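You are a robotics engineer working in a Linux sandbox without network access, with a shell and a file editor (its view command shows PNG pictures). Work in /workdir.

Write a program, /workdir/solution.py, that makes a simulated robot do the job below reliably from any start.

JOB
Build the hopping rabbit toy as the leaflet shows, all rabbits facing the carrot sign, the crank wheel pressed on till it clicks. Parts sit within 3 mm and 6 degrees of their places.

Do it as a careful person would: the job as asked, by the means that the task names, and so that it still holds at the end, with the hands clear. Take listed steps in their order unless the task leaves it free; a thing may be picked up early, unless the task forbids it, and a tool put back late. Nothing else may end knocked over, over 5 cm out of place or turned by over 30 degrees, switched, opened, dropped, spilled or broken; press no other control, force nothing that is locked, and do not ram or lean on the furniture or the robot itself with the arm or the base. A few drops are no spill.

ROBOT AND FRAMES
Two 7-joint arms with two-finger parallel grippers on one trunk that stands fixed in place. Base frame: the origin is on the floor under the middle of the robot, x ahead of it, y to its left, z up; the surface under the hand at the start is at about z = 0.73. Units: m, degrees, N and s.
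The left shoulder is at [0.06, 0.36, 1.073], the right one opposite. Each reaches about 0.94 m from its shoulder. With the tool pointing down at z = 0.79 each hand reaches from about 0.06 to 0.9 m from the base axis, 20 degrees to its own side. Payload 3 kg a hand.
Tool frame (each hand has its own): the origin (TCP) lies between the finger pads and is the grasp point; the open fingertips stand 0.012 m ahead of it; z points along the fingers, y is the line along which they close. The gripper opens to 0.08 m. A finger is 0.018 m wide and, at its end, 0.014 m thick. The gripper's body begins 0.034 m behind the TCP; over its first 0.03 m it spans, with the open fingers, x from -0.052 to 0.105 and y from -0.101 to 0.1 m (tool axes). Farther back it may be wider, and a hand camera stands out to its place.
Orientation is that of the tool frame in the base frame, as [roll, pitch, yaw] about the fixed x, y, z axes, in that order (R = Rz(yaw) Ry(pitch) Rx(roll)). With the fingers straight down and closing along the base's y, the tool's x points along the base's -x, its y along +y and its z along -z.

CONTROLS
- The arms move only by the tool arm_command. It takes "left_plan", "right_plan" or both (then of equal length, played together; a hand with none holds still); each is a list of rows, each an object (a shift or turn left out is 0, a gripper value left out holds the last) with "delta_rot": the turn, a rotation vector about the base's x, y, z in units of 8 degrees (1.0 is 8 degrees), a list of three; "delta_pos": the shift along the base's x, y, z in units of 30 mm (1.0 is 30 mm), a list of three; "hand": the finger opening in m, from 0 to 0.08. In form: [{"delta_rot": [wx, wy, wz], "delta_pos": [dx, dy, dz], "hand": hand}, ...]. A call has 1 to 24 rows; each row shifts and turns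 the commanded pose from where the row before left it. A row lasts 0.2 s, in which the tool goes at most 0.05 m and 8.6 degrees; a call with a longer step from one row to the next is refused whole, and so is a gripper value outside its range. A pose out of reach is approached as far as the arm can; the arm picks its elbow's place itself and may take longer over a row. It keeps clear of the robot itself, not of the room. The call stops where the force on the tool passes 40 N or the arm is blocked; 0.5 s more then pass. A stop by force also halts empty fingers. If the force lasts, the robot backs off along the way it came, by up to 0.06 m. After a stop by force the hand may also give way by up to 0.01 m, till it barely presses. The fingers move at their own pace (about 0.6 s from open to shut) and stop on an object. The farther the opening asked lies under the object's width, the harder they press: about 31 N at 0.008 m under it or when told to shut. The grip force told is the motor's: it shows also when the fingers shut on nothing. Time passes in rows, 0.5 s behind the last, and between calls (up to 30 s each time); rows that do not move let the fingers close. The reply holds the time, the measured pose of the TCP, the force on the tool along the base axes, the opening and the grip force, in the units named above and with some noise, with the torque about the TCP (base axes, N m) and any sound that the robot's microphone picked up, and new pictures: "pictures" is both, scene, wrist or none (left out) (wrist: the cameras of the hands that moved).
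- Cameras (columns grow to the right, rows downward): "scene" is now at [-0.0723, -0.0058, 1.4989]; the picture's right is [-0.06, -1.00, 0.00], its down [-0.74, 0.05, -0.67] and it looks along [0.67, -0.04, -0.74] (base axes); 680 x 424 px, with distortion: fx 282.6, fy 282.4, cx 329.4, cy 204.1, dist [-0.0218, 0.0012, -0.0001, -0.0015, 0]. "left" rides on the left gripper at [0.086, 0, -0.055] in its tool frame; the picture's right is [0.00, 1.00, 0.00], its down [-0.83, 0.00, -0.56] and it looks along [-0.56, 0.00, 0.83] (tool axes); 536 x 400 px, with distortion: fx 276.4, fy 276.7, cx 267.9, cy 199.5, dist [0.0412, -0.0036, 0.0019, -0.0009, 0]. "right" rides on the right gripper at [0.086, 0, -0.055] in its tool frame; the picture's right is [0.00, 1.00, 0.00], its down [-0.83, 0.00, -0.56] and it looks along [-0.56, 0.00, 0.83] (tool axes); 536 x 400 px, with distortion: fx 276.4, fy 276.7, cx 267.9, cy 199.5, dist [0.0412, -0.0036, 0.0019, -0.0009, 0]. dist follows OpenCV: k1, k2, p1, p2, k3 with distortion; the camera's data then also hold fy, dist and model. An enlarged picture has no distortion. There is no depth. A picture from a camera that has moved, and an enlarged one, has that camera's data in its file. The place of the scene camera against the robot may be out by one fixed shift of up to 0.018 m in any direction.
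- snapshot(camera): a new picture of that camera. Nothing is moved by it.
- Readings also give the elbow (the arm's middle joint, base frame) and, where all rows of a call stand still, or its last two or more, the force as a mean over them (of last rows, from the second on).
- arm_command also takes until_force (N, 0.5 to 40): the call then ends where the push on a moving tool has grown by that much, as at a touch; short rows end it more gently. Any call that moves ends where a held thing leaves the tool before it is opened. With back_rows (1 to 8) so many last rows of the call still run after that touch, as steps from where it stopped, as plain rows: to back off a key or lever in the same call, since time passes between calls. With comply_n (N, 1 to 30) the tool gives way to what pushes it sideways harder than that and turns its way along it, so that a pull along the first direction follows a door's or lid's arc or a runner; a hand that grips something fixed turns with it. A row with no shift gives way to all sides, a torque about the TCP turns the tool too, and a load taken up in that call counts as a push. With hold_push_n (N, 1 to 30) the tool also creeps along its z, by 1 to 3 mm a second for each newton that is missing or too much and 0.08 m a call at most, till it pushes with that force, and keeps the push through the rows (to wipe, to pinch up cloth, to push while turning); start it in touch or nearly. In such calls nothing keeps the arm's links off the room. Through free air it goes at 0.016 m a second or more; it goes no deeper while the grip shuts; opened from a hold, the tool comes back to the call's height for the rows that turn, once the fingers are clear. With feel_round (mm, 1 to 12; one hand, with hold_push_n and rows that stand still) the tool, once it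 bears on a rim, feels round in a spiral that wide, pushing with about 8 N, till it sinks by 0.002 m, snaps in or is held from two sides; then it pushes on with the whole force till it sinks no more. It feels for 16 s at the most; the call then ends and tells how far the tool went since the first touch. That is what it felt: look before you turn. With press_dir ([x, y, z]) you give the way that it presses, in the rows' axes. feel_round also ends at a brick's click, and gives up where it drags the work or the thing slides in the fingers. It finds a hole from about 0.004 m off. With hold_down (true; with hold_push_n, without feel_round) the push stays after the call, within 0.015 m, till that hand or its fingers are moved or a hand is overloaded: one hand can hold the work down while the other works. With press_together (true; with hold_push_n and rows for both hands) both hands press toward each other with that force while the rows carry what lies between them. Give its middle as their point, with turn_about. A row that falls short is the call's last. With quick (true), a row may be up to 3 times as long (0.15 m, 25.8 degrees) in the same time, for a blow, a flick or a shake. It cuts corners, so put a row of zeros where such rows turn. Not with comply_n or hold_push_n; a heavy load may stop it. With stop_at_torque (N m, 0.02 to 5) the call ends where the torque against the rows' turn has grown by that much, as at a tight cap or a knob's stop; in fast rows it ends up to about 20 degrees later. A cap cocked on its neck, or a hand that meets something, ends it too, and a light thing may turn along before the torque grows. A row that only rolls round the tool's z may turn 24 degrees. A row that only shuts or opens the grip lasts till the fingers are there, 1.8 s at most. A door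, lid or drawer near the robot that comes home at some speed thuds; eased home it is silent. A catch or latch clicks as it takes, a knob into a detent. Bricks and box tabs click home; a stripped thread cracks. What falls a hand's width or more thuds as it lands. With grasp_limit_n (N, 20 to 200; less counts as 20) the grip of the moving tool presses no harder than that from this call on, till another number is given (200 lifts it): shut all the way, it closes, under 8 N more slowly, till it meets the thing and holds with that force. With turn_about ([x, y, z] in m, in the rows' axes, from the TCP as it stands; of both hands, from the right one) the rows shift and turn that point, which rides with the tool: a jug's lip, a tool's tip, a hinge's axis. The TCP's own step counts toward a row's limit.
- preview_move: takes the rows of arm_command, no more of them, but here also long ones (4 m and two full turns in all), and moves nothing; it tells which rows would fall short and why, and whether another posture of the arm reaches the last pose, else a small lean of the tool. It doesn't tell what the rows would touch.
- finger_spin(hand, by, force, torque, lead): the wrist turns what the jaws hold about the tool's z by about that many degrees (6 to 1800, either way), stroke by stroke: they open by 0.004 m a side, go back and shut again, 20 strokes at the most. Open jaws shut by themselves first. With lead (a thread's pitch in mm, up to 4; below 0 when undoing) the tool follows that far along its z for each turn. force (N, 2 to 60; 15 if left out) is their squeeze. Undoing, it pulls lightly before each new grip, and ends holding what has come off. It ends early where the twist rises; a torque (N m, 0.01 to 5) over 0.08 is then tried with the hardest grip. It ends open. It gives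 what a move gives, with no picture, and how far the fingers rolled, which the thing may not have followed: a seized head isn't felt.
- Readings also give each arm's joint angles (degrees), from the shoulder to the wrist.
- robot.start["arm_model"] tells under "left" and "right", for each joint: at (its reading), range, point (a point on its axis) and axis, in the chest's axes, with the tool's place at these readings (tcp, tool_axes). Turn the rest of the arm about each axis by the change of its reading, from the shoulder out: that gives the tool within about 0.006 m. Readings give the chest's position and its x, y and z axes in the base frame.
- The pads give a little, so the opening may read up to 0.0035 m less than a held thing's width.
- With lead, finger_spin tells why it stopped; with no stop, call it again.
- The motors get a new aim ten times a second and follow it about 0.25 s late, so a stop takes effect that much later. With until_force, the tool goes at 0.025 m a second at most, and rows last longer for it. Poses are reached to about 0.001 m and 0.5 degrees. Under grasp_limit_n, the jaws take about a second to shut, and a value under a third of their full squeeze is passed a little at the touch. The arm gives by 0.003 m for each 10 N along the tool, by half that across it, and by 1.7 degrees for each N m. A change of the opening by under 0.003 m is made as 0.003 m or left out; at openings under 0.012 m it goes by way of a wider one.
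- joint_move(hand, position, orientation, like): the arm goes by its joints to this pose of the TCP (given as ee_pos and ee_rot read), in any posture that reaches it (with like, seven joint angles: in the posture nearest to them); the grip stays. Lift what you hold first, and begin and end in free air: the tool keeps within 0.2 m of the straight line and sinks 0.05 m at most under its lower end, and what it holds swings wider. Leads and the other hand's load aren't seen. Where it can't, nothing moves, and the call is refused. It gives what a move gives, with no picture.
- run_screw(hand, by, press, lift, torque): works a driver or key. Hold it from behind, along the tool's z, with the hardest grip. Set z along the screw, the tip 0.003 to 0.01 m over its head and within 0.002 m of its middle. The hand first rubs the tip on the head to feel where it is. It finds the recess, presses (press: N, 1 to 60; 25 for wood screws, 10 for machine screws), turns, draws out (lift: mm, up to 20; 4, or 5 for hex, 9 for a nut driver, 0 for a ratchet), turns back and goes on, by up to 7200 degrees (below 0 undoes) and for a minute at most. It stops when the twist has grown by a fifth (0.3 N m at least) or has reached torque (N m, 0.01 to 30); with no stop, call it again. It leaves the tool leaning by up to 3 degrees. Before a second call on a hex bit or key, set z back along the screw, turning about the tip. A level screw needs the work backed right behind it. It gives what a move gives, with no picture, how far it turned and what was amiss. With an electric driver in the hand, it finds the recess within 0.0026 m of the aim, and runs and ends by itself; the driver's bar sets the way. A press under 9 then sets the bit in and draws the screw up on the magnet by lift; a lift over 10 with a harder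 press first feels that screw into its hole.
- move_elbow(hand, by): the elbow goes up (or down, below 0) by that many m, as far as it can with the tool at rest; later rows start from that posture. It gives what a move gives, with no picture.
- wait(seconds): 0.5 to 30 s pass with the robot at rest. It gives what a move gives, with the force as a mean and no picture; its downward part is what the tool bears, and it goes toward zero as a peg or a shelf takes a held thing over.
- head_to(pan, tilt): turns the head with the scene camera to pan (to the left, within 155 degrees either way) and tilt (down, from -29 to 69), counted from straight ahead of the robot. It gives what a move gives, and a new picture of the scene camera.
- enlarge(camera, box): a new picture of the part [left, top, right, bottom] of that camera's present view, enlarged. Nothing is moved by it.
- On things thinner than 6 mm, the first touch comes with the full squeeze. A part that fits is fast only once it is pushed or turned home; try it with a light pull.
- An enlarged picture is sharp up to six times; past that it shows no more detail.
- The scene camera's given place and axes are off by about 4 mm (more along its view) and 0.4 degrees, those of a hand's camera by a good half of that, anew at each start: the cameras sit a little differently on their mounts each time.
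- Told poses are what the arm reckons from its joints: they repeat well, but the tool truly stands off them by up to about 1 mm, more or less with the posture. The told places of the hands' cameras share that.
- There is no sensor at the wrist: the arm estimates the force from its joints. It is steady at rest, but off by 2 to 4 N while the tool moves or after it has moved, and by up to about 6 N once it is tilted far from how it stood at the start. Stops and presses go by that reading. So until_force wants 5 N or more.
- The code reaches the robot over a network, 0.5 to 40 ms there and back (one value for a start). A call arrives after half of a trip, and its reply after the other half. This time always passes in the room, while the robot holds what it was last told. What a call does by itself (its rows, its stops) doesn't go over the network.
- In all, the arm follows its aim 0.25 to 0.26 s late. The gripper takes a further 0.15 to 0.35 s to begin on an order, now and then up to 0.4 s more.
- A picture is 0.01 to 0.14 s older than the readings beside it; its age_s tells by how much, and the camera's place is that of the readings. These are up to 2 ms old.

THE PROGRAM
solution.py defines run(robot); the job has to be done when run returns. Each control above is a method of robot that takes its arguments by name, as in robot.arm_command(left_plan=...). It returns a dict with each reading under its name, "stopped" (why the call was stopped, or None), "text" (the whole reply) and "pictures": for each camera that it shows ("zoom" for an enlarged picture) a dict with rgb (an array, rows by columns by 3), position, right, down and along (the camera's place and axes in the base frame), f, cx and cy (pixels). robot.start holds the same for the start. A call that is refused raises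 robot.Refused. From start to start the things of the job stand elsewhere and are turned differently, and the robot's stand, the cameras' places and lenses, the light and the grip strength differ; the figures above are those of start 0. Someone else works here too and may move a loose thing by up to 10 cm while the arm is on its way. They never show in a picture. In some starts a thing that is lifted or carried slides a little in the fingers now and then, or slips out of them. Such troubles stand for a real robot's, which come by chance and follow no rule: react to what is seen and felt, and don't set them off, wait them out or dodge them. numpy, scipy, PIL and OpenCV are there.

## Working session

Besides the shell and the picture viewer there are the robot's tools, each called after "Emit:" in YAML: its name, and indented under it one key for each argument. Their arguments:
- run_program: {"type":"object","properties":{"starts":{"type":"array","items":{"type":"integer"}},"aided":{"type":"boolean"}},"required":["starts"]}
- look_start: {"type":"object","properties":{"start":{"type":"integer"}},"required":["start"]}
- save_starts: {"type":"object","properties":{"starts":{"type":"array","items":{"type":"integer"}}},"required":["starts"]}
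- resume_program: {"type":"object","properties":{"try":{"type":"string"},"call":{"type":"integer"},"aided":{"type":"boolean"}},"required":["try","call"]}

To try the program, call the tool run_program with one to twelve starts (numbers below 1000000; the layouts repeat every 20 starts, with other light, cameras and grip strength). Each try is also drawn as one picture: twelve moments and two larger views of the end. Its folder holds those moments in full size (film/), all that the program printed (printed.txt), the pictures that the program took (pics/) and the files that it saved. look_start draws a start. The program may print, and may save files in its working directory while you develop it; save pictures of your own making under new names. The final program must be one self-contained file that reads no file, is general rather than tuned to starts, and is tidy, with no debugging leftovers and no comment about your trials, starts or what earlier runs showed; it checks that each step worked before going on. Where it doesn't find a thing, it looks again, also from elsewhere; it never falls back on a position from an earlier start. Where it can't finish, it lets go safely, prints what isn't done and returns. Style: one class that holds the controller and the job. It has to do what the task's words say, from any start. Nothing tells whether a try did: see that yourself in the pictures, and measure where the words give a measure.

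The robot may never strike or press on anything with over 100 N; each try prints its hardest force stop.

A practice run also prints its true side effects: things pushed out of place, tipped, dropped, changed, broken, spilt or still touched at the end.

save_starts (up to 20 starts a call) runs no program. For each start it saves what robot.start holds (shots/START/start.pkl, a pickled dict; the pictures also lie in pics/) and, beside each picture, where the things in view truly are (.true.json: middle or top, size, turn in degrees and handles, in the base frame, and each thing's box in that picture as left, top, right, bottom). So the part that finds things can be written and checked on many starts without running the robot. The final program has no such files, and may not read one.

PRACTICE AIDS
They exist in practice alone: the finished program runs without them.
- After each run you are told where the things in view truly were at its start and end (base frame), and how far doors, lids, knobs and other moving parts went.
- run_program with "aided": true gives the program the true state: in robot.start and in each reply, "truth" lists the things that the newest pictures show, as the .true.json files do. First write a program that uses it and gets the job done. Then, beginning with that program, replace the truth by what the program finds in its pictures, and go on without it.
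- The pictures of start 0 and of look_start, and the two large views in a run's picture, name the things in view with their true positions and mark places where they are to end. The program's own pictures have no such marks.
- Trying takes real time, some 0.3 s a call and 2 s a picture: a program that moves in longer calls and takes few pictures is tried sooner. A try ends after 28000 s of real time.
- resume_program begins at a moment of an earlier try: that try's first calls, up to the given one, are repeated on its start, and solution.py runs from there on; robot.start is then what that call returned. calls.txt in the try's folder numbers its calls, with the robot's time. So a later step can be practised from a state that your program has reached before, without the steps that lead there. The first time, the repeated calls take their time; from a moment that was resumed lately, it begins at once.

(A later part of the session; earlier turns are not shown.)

```bash
cd /workdir && cat src/40_job.py
```

```text
# ---------------------------------------------------------------- controller and job

class Setback(Exception):
    """A step did not work."""


class ToyBuilder:
    SIDES = ("left", "right")
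    FAST, SLOW, CREEP = 45.0, 10.0, 2.0
    MAT_HEIGHT = 750.0
    ON_MAT = (4, 4, 2, 0.3, 0.3, 1.5)
    IN_FINGERS = (2, 0.3, 2, 0.7, 2, 0.7)

    def __init__(self, robot):
        self.robot = robot
        self.now = robot.start
        self.mount = {side: inverse(self.tool(side)) @ told_camera(robot.start["pictures"][side]) for side in self.SIDES}
        self.shoulder = {side: 1000 * np.add(robot.start["chest position"], robot.start["arm_model"][side]["point"][0])
                         for side in self.SIDES}
        self.goal = {side: self.tool(side) for side in self.SIDES}
        self.head = None
        self.mat = None
        self.at = {}
        self.built = ["plinth"]
        self.held = {}

    # ------------------------------------------------------------ readings and moves

    def tool(self, side):
        pose = shift(*np.multiply(self.now[side + "_ee_pos"], 1000))
        pose[:3, :3] = Rotation.from_euler("xyz", self.now[side + "_ee_rot"], degrees=True).as_matrix()
        return pose

    def gap(self, side):
        return 1000 * self.now[side + "_finger_gap"]

    def origin(self, side):
        """The pose that the next rows count from: the last goal, unless the tool is far from it."""
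        lag = offset(self.tool(side), self.goal[side])
        return self.goal[side] @ step(lag * (1.0 if np.abs(lag).max() > 1.0 else 0.3))

    def rows(self, side, path, pace):
        rows, here = [], self.origin(side)
        self.goal[side] = path[-1]
        for pose in path:
            way, spin = pose[:3, 3] - here[:3, 3], rotation_vector(pose @ inverse(here))
            count = int(max(1, np.ceil(np.linalg.norm(way) / pace), np.ceil(np.linalg.norm(spin) / 8)))
            rows += [{"delta_pos": list(way / count / 30), "delta_rot": list(spin / count / 8)}] * count
            here = pose
        return rows

    def play(self, plans, **options):
        """Runs the rows of one hand or both; tells why they were stopped, if they were."""
        length = max(len(rows) for rows in plans.values())
        for first in range(0, length, 24):
            batch = {side + "_plan": (rows + [{}] * length)[first:min(first + 24, length)] for side, rows in plans.items()}
            self.now = self.robot.arm_command(**batch, **options)
            for side, (name, grip) in self.held.items():
                self.at[name] = self.tool(side) @ grip
            if self.now["stopped"]:
                return self.now["stopped"]
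        return None

    def move(self, side, *path, pace=FAST, opening=None, rest=2):
        rows = self.rows(side, path, pace) + [{}] * rest
        if opening is not None:
            rows[0] = {**rows[0], "hand": opening / 1000}
        stopped = self.play({side: rows})
        if stopped:
            raise Setback(f"the {side} arm was stopped: {stopped}")

    def set_opening(self, side, opening):
        self.play({side: [{"hand": opening / 1000}, {}]})

    def rise_needed(self, side, start, goal):
        """How far the straight way between two poses must be lifted to clear everything."""
        points = [HAND_UNDERSIDE, cube((0, 0, 5), np.array([9, self.gap(side) / 2 + 15, 6]))]
        name, grip = self.held.get(side, (None, None))
        if name:
            points.append(carry(grip, PARTS[name].shape.corners))
        spin = rotation_vector(goal @ inverse(start))
        swept = np.vstack([carry(shift(*(start + share * (goal - start))[:3, 3]) @ turn(*share * spin)
                                 @ shift(*-start[:3, 3]) @ start, np.vstack(points)) for share in np.linspace(0, 1, 40)])
        rise = self.mat[2, 3] + 25 - swept[:, 2].min()
        for other, pose in self.at.items():
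            corners = carry(pose, PARTS[other].shape.corners)
            over = ((swept > corners.min(0) - 20) & (swept < corners.max(0) + 20))[:, :2].all(1)
            if other != name and over.any():
                rise = max(rise, corners[:, 2].max() + 12 - swept[over, 2].min())
        return max(rise, 0.0)

    def way_to(self, side, goal):
        """Up, across and down."""
        here = self.tool(side)
        height = max(here[2, 3], goal[2, 3])
        start, end = raised(here, height - here[2, 3]), raised(goal, height - goal[2, 3])
        stops = [start, end]
        if np.linalg.norm(offset(end, start)[3:]) > 135:
            stops.insert(1, shift(*(start + end)[:3, 3] / 2) @ aimed(0))
        rise = max(self.rise_needed(side, *leg) for leg in zip(stops, stops[1:]))
        stops = [raised(pose, rise) for pose in stops]
        return [stops[0], *stops, stops[-1], goal]

    def travel(self, side, goal, opening=None):
        self.move(side, *self.way_to(side, goal), opening=opening)

    def parking(self, side):
        return shift(420, np.sign(self.shoulder[side][1]) * 480, 1050) @ aimed(0)

    def park(self, side):
        if np.linalg.norm(offset(self.tool(side), self.parking(side))) > 10:
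            self.move(side, *self.way_to(side, self.parking(side)), rest=0)

    def spare_reach(self, side, pose):
        axis = pose[:3, 2]
        arm = pose[:3, 3] - 207 * axis - self.shoulder[side]
        return 719 - np.hypot(np.linalg.norm(np.cross(arm, axis)) - 88, arm @ axis)

    # ------------------------------------------------------------ looking

    def look(self, side, *close_ups):
        """The hand camera's picture, and an enlarged one around each set of points."""
        tool = self.tool(side)
        camera, scene = tool @ self.mount[side], [(fingers(self.gap(side)), tool)]
        views = [as_view(self.robot.snapshot(camera=side)["pictures"][side], camera, scene)]
        for points in close_ups:
            box = box_around(views[0], points)
            if box:
                views.append(as_view(self.robot.enlarge(camera=side, box=box)["pictures"]["zoom"], camera, scene))
        return views

    def look_from_head(self, points, margin=8):
        """An enlarged picture of the head's camera around these points."""
        box = box_around(self.head, points, margin, 1 / 6)
        reply = self.robot.enlarge(camera="scene", box=box) if box else self.robot.snapshot(camera="scene")
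        return as_view(reply["pictures"]["zoom" if box else "scene"], self.head.camera, self.hands())

    def register_head(self, thing, pose, view, spread, others, spans):
        """Corrects the head camera's place so that it sees the thing where the hands have found it."""
        found = fit(thing, pose, [view], spread, others, spans)
        if found.match > 0.6:
            self.head = self.head._replace(camera=pose @ inverse(found.pose) @ view.camera)
        return view._replace(camera=self.head.camera)

    def hands(self):
        return [(thing, self.tool(side)) for side in self.SIDES for thing in (HAND, fingers(self.gap(side)))]

    def around(self, *names):
        """Everything but these parts."""
        return [(HOLDERS, self.mat)] + [(PARTS[name].shape, pose) for name, pose in self.at.items() if name not in names]

    def measure(self, names, views, spread, spans, frame=None):
        """Fits the parts as one rigid thing; the spread is meant in the frame's axes."""
        others = self.around(*names)
        frame = self.at[names[0]] if frame is None else frame
        thing = joined(*[(PARTS[name].shape, inverse(frame) @ self.at[name]) for name in names])
        found = fit(thing, frame, views, spread, others, spans)
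        if found.match < 0.5:
            raise Setback(f"the {names[0]} is not where it should be")
        for name in names:
            self.at[name] = found.pose @ inverse(frame) @ self.at[name]
        return found

    def measure_toy(self, names, views, spread=ON_MAT, spans=(3, 1.2, 0.5)):
        """Fits these parts of the toy; its other parts go along with them."""
        before = self.at[names[0]]
        self.measure(names, views, spread, spans)
        for name in set(self.built) - set(names):
            self.at[name] = self.at[names[0]] @ inverse(before) @ self.at[name]

    def measure_held(self, side, views):
        name, tool = self.held[side][0], self.tool(side)
        self.measure([name], views, self.IN_FINGERS, (2.5, 1, 0.4), tool)
        self.held[side] = name, inverse(tool) @ self.at[name]

    def calibrate(self, side):
        """Finds where the camera sits on the hand from its view of the open fingers."""
        tool, pads = self.tool(side), pad_edges(self.gap(side))
        halves = [carry(tool, pads.corners[pads.corners[:, 1] * sign > 0]) for sign in (1, -1)]
        views = [view._replace(scene=()) for view in self.look(side, *halves)]
        guesses = search(pads, [raised(tool, height) for height in (-4, -2, 0, 2, 4)], views[0], 8)
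        black = np.array([(9, sign * (self.gap(side) / 2 + 7.5), z) for sign in (1, -1) for z in (-2, 2, 6)])
        fits = [fit(pads, guess, views, (3, 3, 3, 0.25, 0.25, 0.25), spans=(1.5, 0.6, 0.25), prior=tool)
                for guess in guesses]
        found = max(fits, key=lambda each: each.match - colour_at(views[0], carry(each.pose, black)).mean() / 200)
        if found.match > 0.6:
            self.mount[side] = inverse(found.pose) @ views[0].camera
        return found

    def survey(self):
        """Finds the mat, first from the head, then from both hands."""
        picture = self.robot.start["pictures"]["scene"]
        view = as_view(picture, told_camera(picture), self.hands())
        self.mat = levelled(fit(KIT, find_mat(view, self.MAT_HEIGHT)[0], [view], (20, 20, 1, 0.3, 0.3, 3), spans=(25, 12, 6)).pose)
        self.head = view._replace(camera=inverse(self.mat) @ view.camera)
        goals = {side: self.mat @ shift(-60, sign * 200, 230) @ aimed(0) for side, sign in zip(self.SIDES, (1, -1))}
        self.play({side: [{"hand": 0.08}] + self.rows(side, [goal], self.FAST) + [{}] * 3 for side, goal in goals.items()})
        for side in self.SIDES:
            self.calibrate(side)
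            views = self.look(side)
            guess = search(KIT, [self.mat @ turn(z=yaw) for yaw in (-2, 0, 2)], views[0], 60, count=1)[0]
            self.mat = levelled(fit(KIT, guess, views, (5, 5, 5, 0.3, 0.3, 2), [(HOLDERS, guess)], (8, 4, 2, 1)).pose)
        self.head = self.head._replace(camera=self.mat @ self.head.camera)
        self.register_head(KIT, self.mat, self.head, (25, 25, 25, 0.4, 0.4, 1), [(HOLDERS, self.mat)], (16, 10, 6, 6))
        self.at = {name: self.mat @ shift(*part.home) for name, part in PARTS.items()}

    # ------------------------------------------------------------ handling parts

    def seat(self, name):
        part = PARTS[name]
        return self.at[part.parent] @ shift(*np.subtract(part.seat, PARTS[part.parent].seat))

    def choose_grip(self, name, grips, goal):
        """The hand, and the tool's pose on the part, that reach both places with the least lean."""
        choices = []
        for order, grip in enumerate(grips):
            for lean in range(grip.leans[0], grip.leans[1] + 1, 5):
                hold = shift(*grip.point) @ shift(z=lean / 10) @ aimed(grip.yaw, lean) @ shift(z=-GROOVE)
                spare = min(self.spare_reach(grip.side, raised(pose, height) @ hold)
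                            for pose in (self.at[name], goal) for height in (0, PARTS[name].depth + 25))
                choices.append((max(12 - spare, 0), lean + 6 * order, grip.side, hold))
        short, _, side, hold = min(choices, key=lambda choice: choice[:2])
        return side, hold, short

    def pick(self, name, side, hold):
        part = PARTS[name]
        self.park(self.SIDES[side == "left"])
        self.travel(side, raised(levelled(self.at[name]) @ hold, 45), opening=min(part.width + 22, 80))
        self.measure([name], self.look(side, carry(self.at[name], part.shape.corners)), self.ON_MAT, (4, 2, 0.8))
        grasp = levelled(self.at[name]) @ hold
        self.move(side, raised(grasp, 35), grasp, pace=self.SLOW)
        self.measure([name], self.look(side, carry(self.at[name], part.shape.corners)), (1, 1, 1, 0.3, 0.3, 1), (2, 0.8))
        grasp = levelled(self.at[name]) @ hold
        if np.abs(offset(grasp, self.tool(side))[:3]).max() > 1.0:
            self.move(side, grasp)
        tool = self.tool(side)
        self.set_opening(side, 0)
        if not part.width - 5 < self.gap(side) < part.width + 2:
            raise Setback(f"the fingers did not close on the {name}")
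        self.held[side] = name, inverse(hold)
        self.move(side, raised(tool, 28), pace=self.SLOW / 2, rest=0)

    def holding_at(self, side, pose):
        """The tool's pose that brings the held part to this pose."""
        return pose @ inverse(self.held[side][1])

    def aim(self, side, name, seat_name):
        """Measures the toy and the held part in the same pictures."""
        part = PARTS[seat_name]
        views = self.look(side, cube(raised(self.seat(seat_name), part.depth + 10)[:3, 3], 30))
        self.measure_held(side, views)
        top = [other for other in self.built if other.endswith(("deck", "guide"))]
        self.measure_toy(top or self.built, views)

    def insert(self, side, name, seat_name):
        part = PARTS[seat_name]
        self.travel(side, self.holding_at(side, raised(self.seat(seat_name), part.depth + 15)))
        self.aim(side, name, seat_name)
        self.move(side, self.holding_at(side, raised(self.seat(seat_name), part.depth + 4)), pace=self.SLOW / 2)
        self.aim(side, name, seat_name)
        for aside in (0, 0.5, -0.5, 1, -1):
            seat = self.seat(seat_name) @ (shift(x=aside) if part.shape is CARROT else shift(y=aside))
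            self.move(side, *[self.holding_at(side, raised(seat, part.depth + height)) for height in (2, -4)], pace=self.CREEP)
            if (self.tool(side) @ self.held[side][1])[2, 3] - seat[2, 3] < part.depth - 2:
                break
            self.move(side, raised(self.tool(side), 4), rest=0)
        else:
            raise Setback(f"the {name} does not go in")
        self.move(side, self.holding_at(side, raised(seat, 3)), pace=self.SLOW / 2, rest=0)
        self.move(side, self.holding_at(side, raised(seat, 0.5 if part.shape is RABBIT else -1.5)), pace=self.CREEP)

    def squeeze_hands(self, way):
        """Moves both hands by this much toward each other along the shaft."""
        along = self.at["cam shaft"][:3, 1]
        self.play({side: [{"delta_pos": list(sign * way * along / 4 / 30)}] * 4 + [{}]
                   for side, sign in zip(self.SIDES, (-1, 1))})

    def push_on(self, side):
        return 1.0 * np.dot(self.now[side + "_force"], self.at["cam shaft"][:3, 1])

    def brace_shaft(self):
        """Sets the left fingers astride the shaft, behind the middle cam."""
        def fork(back):
            return levelled(self.at["cam shaft"]) @ shift(0, CAM_Y[1] + 7.5 + back, -1) @ aimed(-90, 20) @ shift(9, 0, -10)

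        self.travel("left", raised(fork(8), 45), opening=15)
        self.measure_toy(self.built, self.look("left"))
        self.move("left", raised(fork(8), 35), fork(6), fork(0.5), pace=self.SLOW)

    def fit_crank(self, side, name):
        self.travel(side, self.holding_at(side, self.seat(name) @ shift(y=-55)))
        self.brace_shaft()
        idle = self.push_on("left")
        for across, up in ((0, 0.2), (0, 1.3), (0, -1), (1.2, 0.2), (-1.2, 0.2)):
            self.measure_held(side, self.look(side, carry(self.at[name], CRANK.corners)))
            self.move(side, self.holding_at(side, self.seat(name) @ shift(y=-21)), pace=self.SLOW / 2)
            views = self.look(side, cube(carry(self.seat(name), np.array([0, 0, 0])), 22))
            self.measure(["right wall"], views, (2, 2, 2, 1, 0.1, 0.3), (4, 2, 0.8, 0.4))
            self.at["cam shaft"][2, 3] = self.at["right wall"][2, 3] + PARTS["cam shaft"].seat[2] - PARTS["right wall"].seat[2]
            self.measure(["cam shaft"], views, (1, 2, 0.01, 0.01, 0.3, 0.2), (3, 1.2, 0.5))
            self.move(side, *[self.holding_at(side, self.seat(name) @ shift(across, -back, up)) for back in (17, 5)], pace=self.CREEP)
            if self.push_on("left") - idle < 3:
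                break
            self.move(side, self.holding_at(side, self.seat(name) @ shift(y=-55)), pace=self.SLOW / 2)
        else:
            raise Setback(f"the {name} does not go on")
        self.move(side, self.holding_at(side, self.seat(name) @ shift(z=up)), pace=self.CREEP)
        del self.held[side]
        self.set_opening(side, 60)

        def presser(back):
            return levelled(self.seat(name)) @ shift(0, -17 - back, 0) @ aimed(-90, -15) @ shift(-9, 0, -10)

        self.move(side, self.tool(side), raised(presser(14), 10), pace=self.SLOW)
        self.set_opening(side, 0)
        self.move(side, presser(12), presser(0), pace=self.SLOW / 2)
        way, clicked = 0.0, False
        while not clicked and way < 22 and self.push_on("left") - idle < 31:
            self.squeeze_hands(2.0)
            way += 2.0
            clicked = bool(self.now.get("heard"))
        self.squeeze_hands(-way - 3)
        self.move("left", raised(self.tool("left"), 60), pace=self.SLOW)
        self.move(side, self.tool(side), raised(presser(30), 30), pace=self.SLOW, opening=60)
        self.measure([name], self.look(side, carry(self.at[name], CRANK.corners)), (1, 2, 1, 1, 3, 1), (2.5, 0.8))
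        if not clicked:
            raise Setback(f"the {name} did not click")

    def tab_places(self):
        """How far the tabs of the left and the right wall stand to the left of their places, seen from the head."""
        view = self.look_from_head(carry(self.at["plinth"], np.array([(0, 130, 0), (0, -150, 0), (0, 0, 130)])))
        view = self.register_head(DECK, self.at["deck"], view, (3, 3, 3, 0.3, 0.2, 0.3), self.around("deck"), (5, 2.5, 1))
        self.measure_toy(["plinth"], [view], (3, 3, 0.1, 0.05, 0.05, 1), (5, 2.5, 1))
        places = []
        for name in ("left wall", "right wall"):
            self.at[name] = self.seat(name)
            self.measure([name], [view], (0.2, 0.3, 0.2, 2, 0.1, 0.1), (4, 2, 1))
            places.append(carry(inverse(self.seat(name)) @ self.at[name], np.array([0, 0, 108]))[1])
        return places

    def fit_deck(self, side, name):
        def deck_at(along, left, right):
            return self.seat(name) @ shift(0, along, (left + right) / 2) @ turn(x=np.degrees((left - right) / (2 * WALL_Y)))

        def height(y):
            return carry(inverse(self.seat(name)) @ self.at[name], np.array([0, y, 0]))[2]

        self.travel(side, self.holding_at(side, deck_at(0, 24, 30)))
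        for end, y, above, inside in ((0, WALL_Y, (17, 23), (11, 18)), (1, -WALL_Y, (11, 17.5), (10, 11))):
            for aside in (0, 0, 0.4, -0.4, 0.8, -0.8):
                self.measure_held(side, self.look(side))
                along = self.tab_places()[end] + aside
                self.move(side, self.holding_at(side, deck_at(along, *above)), self.holding_at(side, deck_at(along, *inside)), pace=self.CREEP)
                self.measure_held(side, self.look(side))
                if height(y) < 13:
                    break
                self.move(side, self.holding_at(side, deck_at(along, *above)), pace=self.CREEP)
            else:
                raise Setback(f"the {name} does not go on")
        self.move(side, *[self.holding_at(side, deck_at(0, z, z)) for z in (9, -1.5)], pace=self.CREEP)
        self.release(side)

    def release(self, side):
        name, _ = self.held.pop(side)
        self.set_opening(side, min(PARTS[name].width + 16, 80))
        self.move(side, raised(self.tool(side), 40), pace=self.SLOW)
        self.measure([name], self.look(side, carry(self.at[name], PARTS[name].shape.corners)), (1, 1, 1.5, 1, 1, 1), (2.5, 0.8))

    def mount_part(self, name):
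        part = PARTS[name]
        side, hold, short = self.choose_grip(name, part.grips[:1] if part.shape is WALL else part.grips, self.seat(name))
        if short > 4 and part.shape is WALL:
            side, hold, _ = self.choose_grip(name, part.grips[:1], self.seat("left wall"))
            self.pick(name, side, hold)
            self.insert(side, name, "left wall")
            self.release(side)
            side, hold, _ = self.choose_grip(name, part.grips[1:], self.seat(name))
        self.pick(name, side, hold)
        if part.shape is CRANK:
            self.fit_crank(side, name)
        elif part.shape is DECK:
            self.fit_deck(side, name)
        else:
            self.insert(side, name, name)
            self.release(side)
        self.built.append(name)

    def build(self):
        self.survey()
        for name in PARTS:
            if name not in self.built:
                self.mount_part(name)


def run(robot):
    ToyBuilder(robot).build()
```

```bash
cd /workdir && cat src/10_geom.py src/20_kit.py
```

```text
"""Builds the hopping rabbit toy.

Every part is known by its shape. Its pose is found by fitting the shape's edges to
the cameras' pictures, in its holder, in the fingers and on the toy.

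Lengths are in mm and angles in degrees. A pose is a 4 x 4 matrix. The axes of the mat,
the toy and each upright part are: x away from the reader, y to the left, z up.
"""
from collections import namedtuple

import cv2
import numpy as np
from scipy.ndimage import gaussian_filter1d
from scipy.spatial.transform import Rotation


# ---------------------------------------------------------------- poses

def shift(x=0.0, y=0.0, z=0.0):
    pose = np.eye(4)
    pose[:3, 3] = x, y, z
    return pose


def turn(x=0.0, y=0.0, z=0.0):
    """The turn by this rotation vector."""
    pose = np.eye(4)
    pose[:3, :3] = Rotation.from_rotvec([x, y, z], degrees=True).as_matrix()
    return pose


def step(six):
    return shift(*six[:3]) @ turn(*six[3:])


def inverse(pose):
    back = np.eye(4)
    back[:3, :3] = pose[:3, :3].T
    back[:3, 3] = -pose[:3, :3].T @ pose[:3, 3]
    return back


def rotation_vector(matrix):
    return Rotation.from_matrix(matrix[:3, :3]).as_rotvec(degrees=True)


def offset(pose, origin):
    """Shift and turn of a pose in the axes of another, as six numbers."""
    relative = inverse(origin) @ pose
    return np.r_[relative[:3, 3], rotation_vector(relative)]


def carry(pose, points):
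    return points @ pose[:3, :3].T + pose[:3, 3]


def unit(vectors):
    return vectors / np.maximum(np.linalg.norm(vectors, axis=-1, keepdims=True), 1e-9)


def heading(pose):
    return np.degrees(np.arctan2(pose[1, 0] - pose[0, 1], pose[0, 0] + pose[1, 1]))


def levelled(pose):
    return shift(*pose[:3, 3]) @ turn(z=heading(pose))


def raised(pose, height):
    return shift(z=height) @ pose


def aimed(yaw, lean=0.0):
    """A tool that points down, leaning away from its camera, which at yaw 0 is on the robot's side."""
    return turn(z=yaw) @ turn(y=-lean) @ np.diag([-1.0, 1.0, -1.0, 1.0])


# ---------------------------------------------------------------- shapes

Prism = namedtuple("Prism", "rings low high frame taper centre radius")
Shape = namedtuple("Shape", "prisms ends normals sharp corners")

ALONG_Z = np.eye(4)
ALONG_Y = np.array([[-1.0, 0, 0, 0], [0, 0, 1, 0], [0, 1, 0, 0], [0, 0, 0, 1]])
ALONG_X = np.array([[0.0, 0, 1, 0], [1, 0, 0, 0], [0, 1, 0, 0], [0, 0, 0, 1]])


def rectangle(width, height, u=0.0, v=0.0):
    return np.array([[-1, -1], [1, -1], [1, 1], [-1, 1]]) * [width / 2, height / 2] + [u, v]


def circle(radius, u=0.0, v=0.0, sides=32):
    angles = np.arange(sides) * 2 * np.pi / sides
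    return radius * np.c_[np.cos(angles), np.sin(angles)] + [u, v]


def rounded(width, height, radius):
    arcs = np.radians(np.arange(4)[:, None] * 90 + 180 + np.linspace(0, 90, 5))
    middles = rectangle(width - 2 * radius, height - 2 * radius)[:, None]
    return (middles + radius * np.stack([np.cos(arcs), np.sin(arcs)], -1)).reshape(-1, 2)


def mirrored(right_half):
    half = np.array(right_half, float)
    return np.vstack([half, half[half[:, 0] > 0][::-1] * [-1, 1]])


def prism(outline, low, high, frame=ALONG_Z, holes=(), taper=(1.0, 1.0)):
    """An anticlockwise outline drawn out from low to high along the frame's z."""
    outline = np.array(outline, float)
    middle = (outline.min(0) + outline.max(0)) / 2
    radius = np.hypot(np.linalg.norm(outline - middle, axis=1).max(), (high - low) / 2)
    centre = carry(frame, np.r_[middle, (low + high) / 2])
    return Prism([outline] + [hole[::-1] for hole in holes], low, high, frame, taper, centre, radius)


def block(x, y, z):
    return prism(rectangle(x[1] - x[0], y[1] - y[0], np.mean(x), np.mean(y)), *z)


def prism_edges(body):
    """Each edge as its ends, the normals of its two faces, and whether it is a crease."""
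    edges = []
    up = np.array([0.0, 0.0, 1.0])
    for index, ring in enumerate(body.rings):
        middle = ring.mean(0)
        low, high = (np.c_[middle + (ring - middle) * (1 if index else scale), np.full(len(ring), z)]
                     for scale, z in zip(body.taper, (body.low, body.high)))
        sides = unit(np.cross(np.roll(low, -1, 0) - low, high - low))
        for i, side in enumerate(sides):
            j = (i + 1) % len(ring)
            edges.append((low[i], low[j], -up, -up if index else side, True))
            edges.append((high[i], high[j], up, up if index else side, True))
            if index == 0:
                edges.append((low[i], high[i], sides[i - 1], side, sides[i - 1] @ side < 0.87))
    spin = body.frame[:3, :3]
    return [(carry(body.frame, np.array([a, b])), np.array([spin @ m, spin @ n]), crease)
            for a, b, m, n, crease in edges]


def shape(*prisms, lines=None):
    """Prisms as one rigid thing; with lines, these stand for its edges."""
    if lines is None:
        edges = [edge for body in prisms for edge in prism_edges(body)]
    else:
        edges = [(np.array(line, float), np.zeros((2, 3)), True) for line in lines]
    ends, normals, sharp = (np.array(column) for column in zip(*edges))
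    return Shape(prisms, ends, normals, sharp, np.unique(ends.reshape(-1, 3).round(2), axis=0))


def joined(*placed):
    """The (shape, pose) pairs as one shape."""
    prisms = [body._replace(frame=pose @ body.frame, centre=carry(pose, body.centre))
              for thing, pose in placed for body in thing.prisms]
    return Shape(prisms, np.vstack([carry(pose, thing.ends) for thing, pose in placed]),
                 np.vstack([thing.normals @ pose[:3, :3].T for thing, pose in placed]),
                 np.concatenate([thing.sharp for thing, _ in placed]),
                 np.vstack([carry(pose, thing.corners) for thing, pose in placed]))


def hidden_by(body, points, eye):
    """Which of the points the prism hides from the eye (all in the prism's frame)."""
    ray = eye - points
    rise = np.where(np.abs(ray[:, 2]) < 1e-9, 1e-9, ray[:, 2])
    caps = np.sort((np.array([[body.low], [body.high]]) - points[:, 2]) / rise, axis=0)
    enter, leave = np.maximum(caps[0], 0.3 / np.linalg.norm(ray, axis=1)), np.minimum(caps[1], 1.0)
    start = (points + ray * enter[:, None])[:, None, :2]
    run = (ray * (leave - enter)[:, None])[:, None, :2]
    middle = body.rings[0].mean(0)
    rings = [middle + (body.rings[0] - middle) * min(body.taper)] + body.rings[1:]
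    corner = np.vstack(rings)
    side = np.vstack([np.roll(ring, -1, 0) for ring in rings]) - corner
    gap = corner - start
    cross = run[..., 0] * side[:, 1] - run[..., 1] * side[:, 0]
    cross = np.where(np.abs(cross) < 1e-12, 1e-12, cross)
    on_ray = (gap[..., 0] * side[:, 1] - gap[..., 1] * side[:, 0]) / cross
    on_side = (gap[..., 0] * run[..., 1] - gap[..., 1] * run[..., 0]) / cross
    crossing = (on_ray > 0) & (on_side >= 0) & (on_side < 1)
    return (leave > enter) & ((crossing & (on_ray < 1)).any(1) | (crossing.sum(1) % 2 == 1))


def in_sight(points, eye, scene):
    """Which points the eye sees past the scene's (shape, pose) pairs."""
    seen = np.ones(len(points), bool)
    ray = unit(points - eye)
    reach = np.linalg.norm(points - eye, axis=1)
    for thing, pose in scene:
        for body in thing.prisms:
            centre = carry(pose, body.centre) - eye
            depth = ray @ centre
            near = seen & (centre @ centre - depth ** 2 < body.radius ** 2) & (depth - body.radius < reach)
            if near.any():
                back = inverse(pose @ body.frame)
                seen[near] = ~hidden_by(body, carry(back, points[near]), carry(back, eye))
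    return seen


# ---------------------------------------------------------------- the kit

WALL_Y = 100.0
CAM_Y = (66.0, 12.0, -42.0)
CARROT_Y = -82.0
CAM_RADIUS = 20.0
CAM_CENTRES = ((0.0, -7.0), (6.06, 3.5), (-6.06, 3.5))

PLINTH = shape(prism(rounded(100, 250, 6), 0, 18, holes=[rectangle(44.5, 5.5, 0, y) for y in (WALL_Y, -WALL_Y)]))
WALL = shape(prism(mirrored([
    (19.5, 0), (22, 3.5), (22, 11), (40, 11), (40, 51), (29, 93), (23, 93), (23, 104.5), (20.5, 108),
    (13.5, 108), (11, 104.5), (11, 93), (7.8, 93), (4.35, 89), (4.35, 45)]), -2.5, 2.5, ALONG_Y))
SHAFT = shape(
    prism(circle(4), -126.4, -124, ALONG_Y, taper=(0.62, 1)),
    prism(circle(4), -124, 111, ALONG_Y),
    prism(circle(4), 111, 112, ALONG_Y, taper=(1, 0.74)),
    prism(circle(8), 88, 94.1, ALONG_Y),
    prism(circle(8), 94.1, 96.4, ALONG_Y, taper=(1, 0.74)),
    prism(circle(8), -94.1, -88, ALONG_Y),
    prism(circle(8), -96.4, -94.1, ALONG_Y, taper=(0.74, 1)),
    *[prism(circle(CAM_RADIUS, -x, z), y - 7.2, y + 7.2, ALONG_Y) for y, (x, z) in zip(CAM_Y, CAM_CENTRES)])
CRANK = shape(
    prism(circle(22, sides=48), -0.8, 0, ALONG_Y, holes=[circle(4.8)], taper=(1, 0.962)),
    prism(circle(22, sides=48), -16.3, -0.8, ALONG_Y),
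    prism(circle(22, sides=48), -17.1, -16.3, ALONG_Y, taper=(0.962, 1)),
    prism(circle(5, 0, -14), -39, -17.1, ALONG_Y))
DECK = shape(prism(rounded(58, 228, 4.3), 0, 10, holes=(
    [rectangle(12.6, 5.6, x, y) for x in (17, -17) for y in (WALL_Y, -WALL_Y)]
    + [rectangle(16.4, 16.4, 0, y) for y in CAM_Y] + [rectangle(5.4, 10.4, 0, CARROT_Y)])))
GUIDE = shape(
    prism(rectangle(16, 16), 0, 2.5, taper=(13 / 16, 1)),
    prism(rectangle(16, 16), 2.5, 14),
    prism(rectangle(22, 22), 14, 26, holes=[rectangle(11.4, 11.4)]))
RABBIT = shape(
    prism(rectangle(8, 8), 0, 2.5, taper=(0.68, 1)),
    prism(rectangle(8, 8), 2.5, 70),
    prism([(-16, 62), (9.5, 62), (12, 63.5), (15.5, 66.5), (19, 65.5), (22, 67), (23.3, 70), (22.3, 73), (19, 74.7),
           (17.5, 80), (13.5, 85), (8, 88), (-1.5, 89.3), (-3.2, 94.5), (0.5, 101), (2.2, 108), (2, 112), (0, 113.3),
           (-3.5, 111), (-6.5, 106.3), (-8.5, 112), (-11, 114), (-13, 111.5), (-14, 105), (-13, 96.2), (-18, 94),
           (-21.5, 90.5), (-22.5, 87), (-21, 83), (-17, 80.3), (-12.6, 79.8), (-13, 74), (-11.5, 68.2), (-16, 68),
           (-18, 66.5), (-18, 63.5)], -2.5, 2.5, ALONG_X))
CARROT = shape(prism(mirrored([
    (3, 0), (5, 3), (5, 13), (6.5, 13), (10.5, 44), (8, 52), (4, 52), (11, 70), (4, 65), (0, 74)]), -2.5, 2.5, ALONG_X))
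MAT = shape(block((-160, 160), (-350, 350), (-20, 0)))
HOLDERS = shape(
    *[block((48, 92), (y + side * 5.3 - 2.5, y + side * 5.3 + 2.5), (0, 10)) for y in (190, 245) for side in (1, -1)],
    *[block((-81, -59), (y - 11, y + 11), (0, 22)) for y in (170, 242, 314)],
    *[block((-86, -54), (y - 16, y + 16), (0, 8)) for y in (-185, -240, -295)],
    *[block((-56, -34), (y - 4, y + 4), (0, 26)) for y in (104, -104)],
    *[block((x - 3, x + 3), (y - 4, y + 4), (26, 34)) for x in (-53, -37) for y in (104, -104)],
    *[block((x - 2.5, x + 2.5), (-302, -278), (0, 12)) for x in (64.7, 75.3)],
    *[block((x - 3, x + 3), (-207, -189), (0, 5)) for x in (51, 89)])

Grip = namedtuple("Grip", "side point yaw leans")
Part = namedtuple("Part", "shape home seat parent depth width grips")
WALL_GRIPS = [Grip("left", (-17, 0, 79), 0, (0, 15)), Grip("right", (-17, 0, 79), 0, (0, 35))]
GUIDE_GRIPS = [Grip(side, (0, 0, 24), 0, (0, 30)) for side in ("right", "left")]
RABBIT_GRIPS = [Grip("left", (0, -2, 83), -90, (15, 45))]
PARTS = {
    "plinth": Part(PLINTH, (60, 0, 0), (0, 0, 0), None, 0, 100, []),
    "right wall": Part(WALL, (70, 190, 0), (0, -WALL_Y, 7), "plinth", 11, 5, WALL_GRIPS),
    "left wall": Part(WALL, (70, 245, 0), (0, WALL_Y, 7), "plinth", 11, 5, WALL_GRIPS),
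    "cam shaft": Part(SHAFT, (-45, 0, 30), (0, 0, 56), "plinth", 52, 8,
                      [Grip("left", (0, 39, 0), -90, (0, 0)), Grip("right", (0, -65, 0), 90, (0, 0))]),
    "crank wheel": Part(CRANK, (70, -189.5, 22), (0, -112, 56), "cam shaft", 14, 43,
                        [Grip("right", (0, -11, -4), -90, (-15, -15))]),
    "deck": Part(DECK, (-122, 0, 10), (0, 0, 100), "plinth", 15, 58,
                 [Grip("left", (0, 35, 5), -90, (0, 0)), Grip("right", (0, -35, 5), 90, (0, 0))]),
    "left guide": Part(GUIDE, (-70, -185, 0), (0, CAM_Y[0], 96), "deck", 14, 22, GUIDE_GRIPS),
    "middle guide": Part(GUIDE, (-70, -240, 0), (0, CAM_Y[1], 96), "deck", 14, 22, GUIDE_GRIPS),
    "right guide": Part(GUIDE, (-70, -295, 0), (0, CAM_Y[2], 96), "deck", 14, 22, GUIDE_GRIPS),
    "yellow rabbit": Part(RABBIT, (-70, 314, 0), (0, CAM_Y[2], 79.3), "right guide", 43, 5, RABBIT_GRIPS),
    "pink rabbit": Part(RABBIT, (-70, 242, 0), (0, CAM_Y[1], 79.3), "middle guide", 43, 5, RABBIT_GRIPS),
    "white rabbit": Part(RABBIT, (-70, 170, 0), (0, CAM_Y[0], 69), "left guide", 53, 5, RABBIT_GRIPS),
    "carrot sign": Part(CARROT, (70, -290, 0), (0, CARROT_Y, 97), "deck", 13, 5,
                        [Grip("right", (0, 0, 44), 90, (30, 40))]),
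}
KIT = joined((MAT, np.eye(4)), *[(part.shape, shift(*part.home)) for part in PARTS.values()])


# ---------------------------------------------------------------- the hand

GROOVE = 3.7
HAND_UNDERSIDE = np.array(
    [(x, y, -34) for x in (-22, 22) for y in range(-100, 101, 25)]
    + [(x, y, z) for x, z in ((-52, -38), (74, -64), (92, -52), (111, -75)) for y in (-18, 18)], float)
HAND = shape(block((-22, 22), (-100, 100), (-100, -34)), block((-52, 111), (-18, 18), (-88, -50)),
             prism(circle(50, sides=12), -280, -100))


def fingers(gap):
    """Both fingers, as far as they hide things from the hand's camera."""
    side_view = np.array([(0, 10.7), (0, -5.8), (7.5, -5.8), (8, -36), (36, -36), (16, -5), (15.5, 10.7)])
    finger = shape(prism(side_view + [gap / 2, 0], -10, 10, ALONG_X))
    return joined((finger, np.eye(4)), (finger, turn(z=180)))


def pad_edges(gap):
    """The edges of the black pads that the hand's camera sees best."""
    one = np.array([[(9, 9.75, -5.24), (9, 9.75, 9.96)], [(9, 1, 9.96), (9, 9.5, 9.96)],
                    [(-8.8, 1, -5.24), (-8.8, 6, -5.24)]]) + [0, gap / 2, 0]
    return shape(lines=np.vstack([one, one * [1, -1, 1]]))


def cube(centre, half):
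    return centre + half * (np.indices((2, 2, 2)).reshape(3, -1).T * 2 - 1)
```

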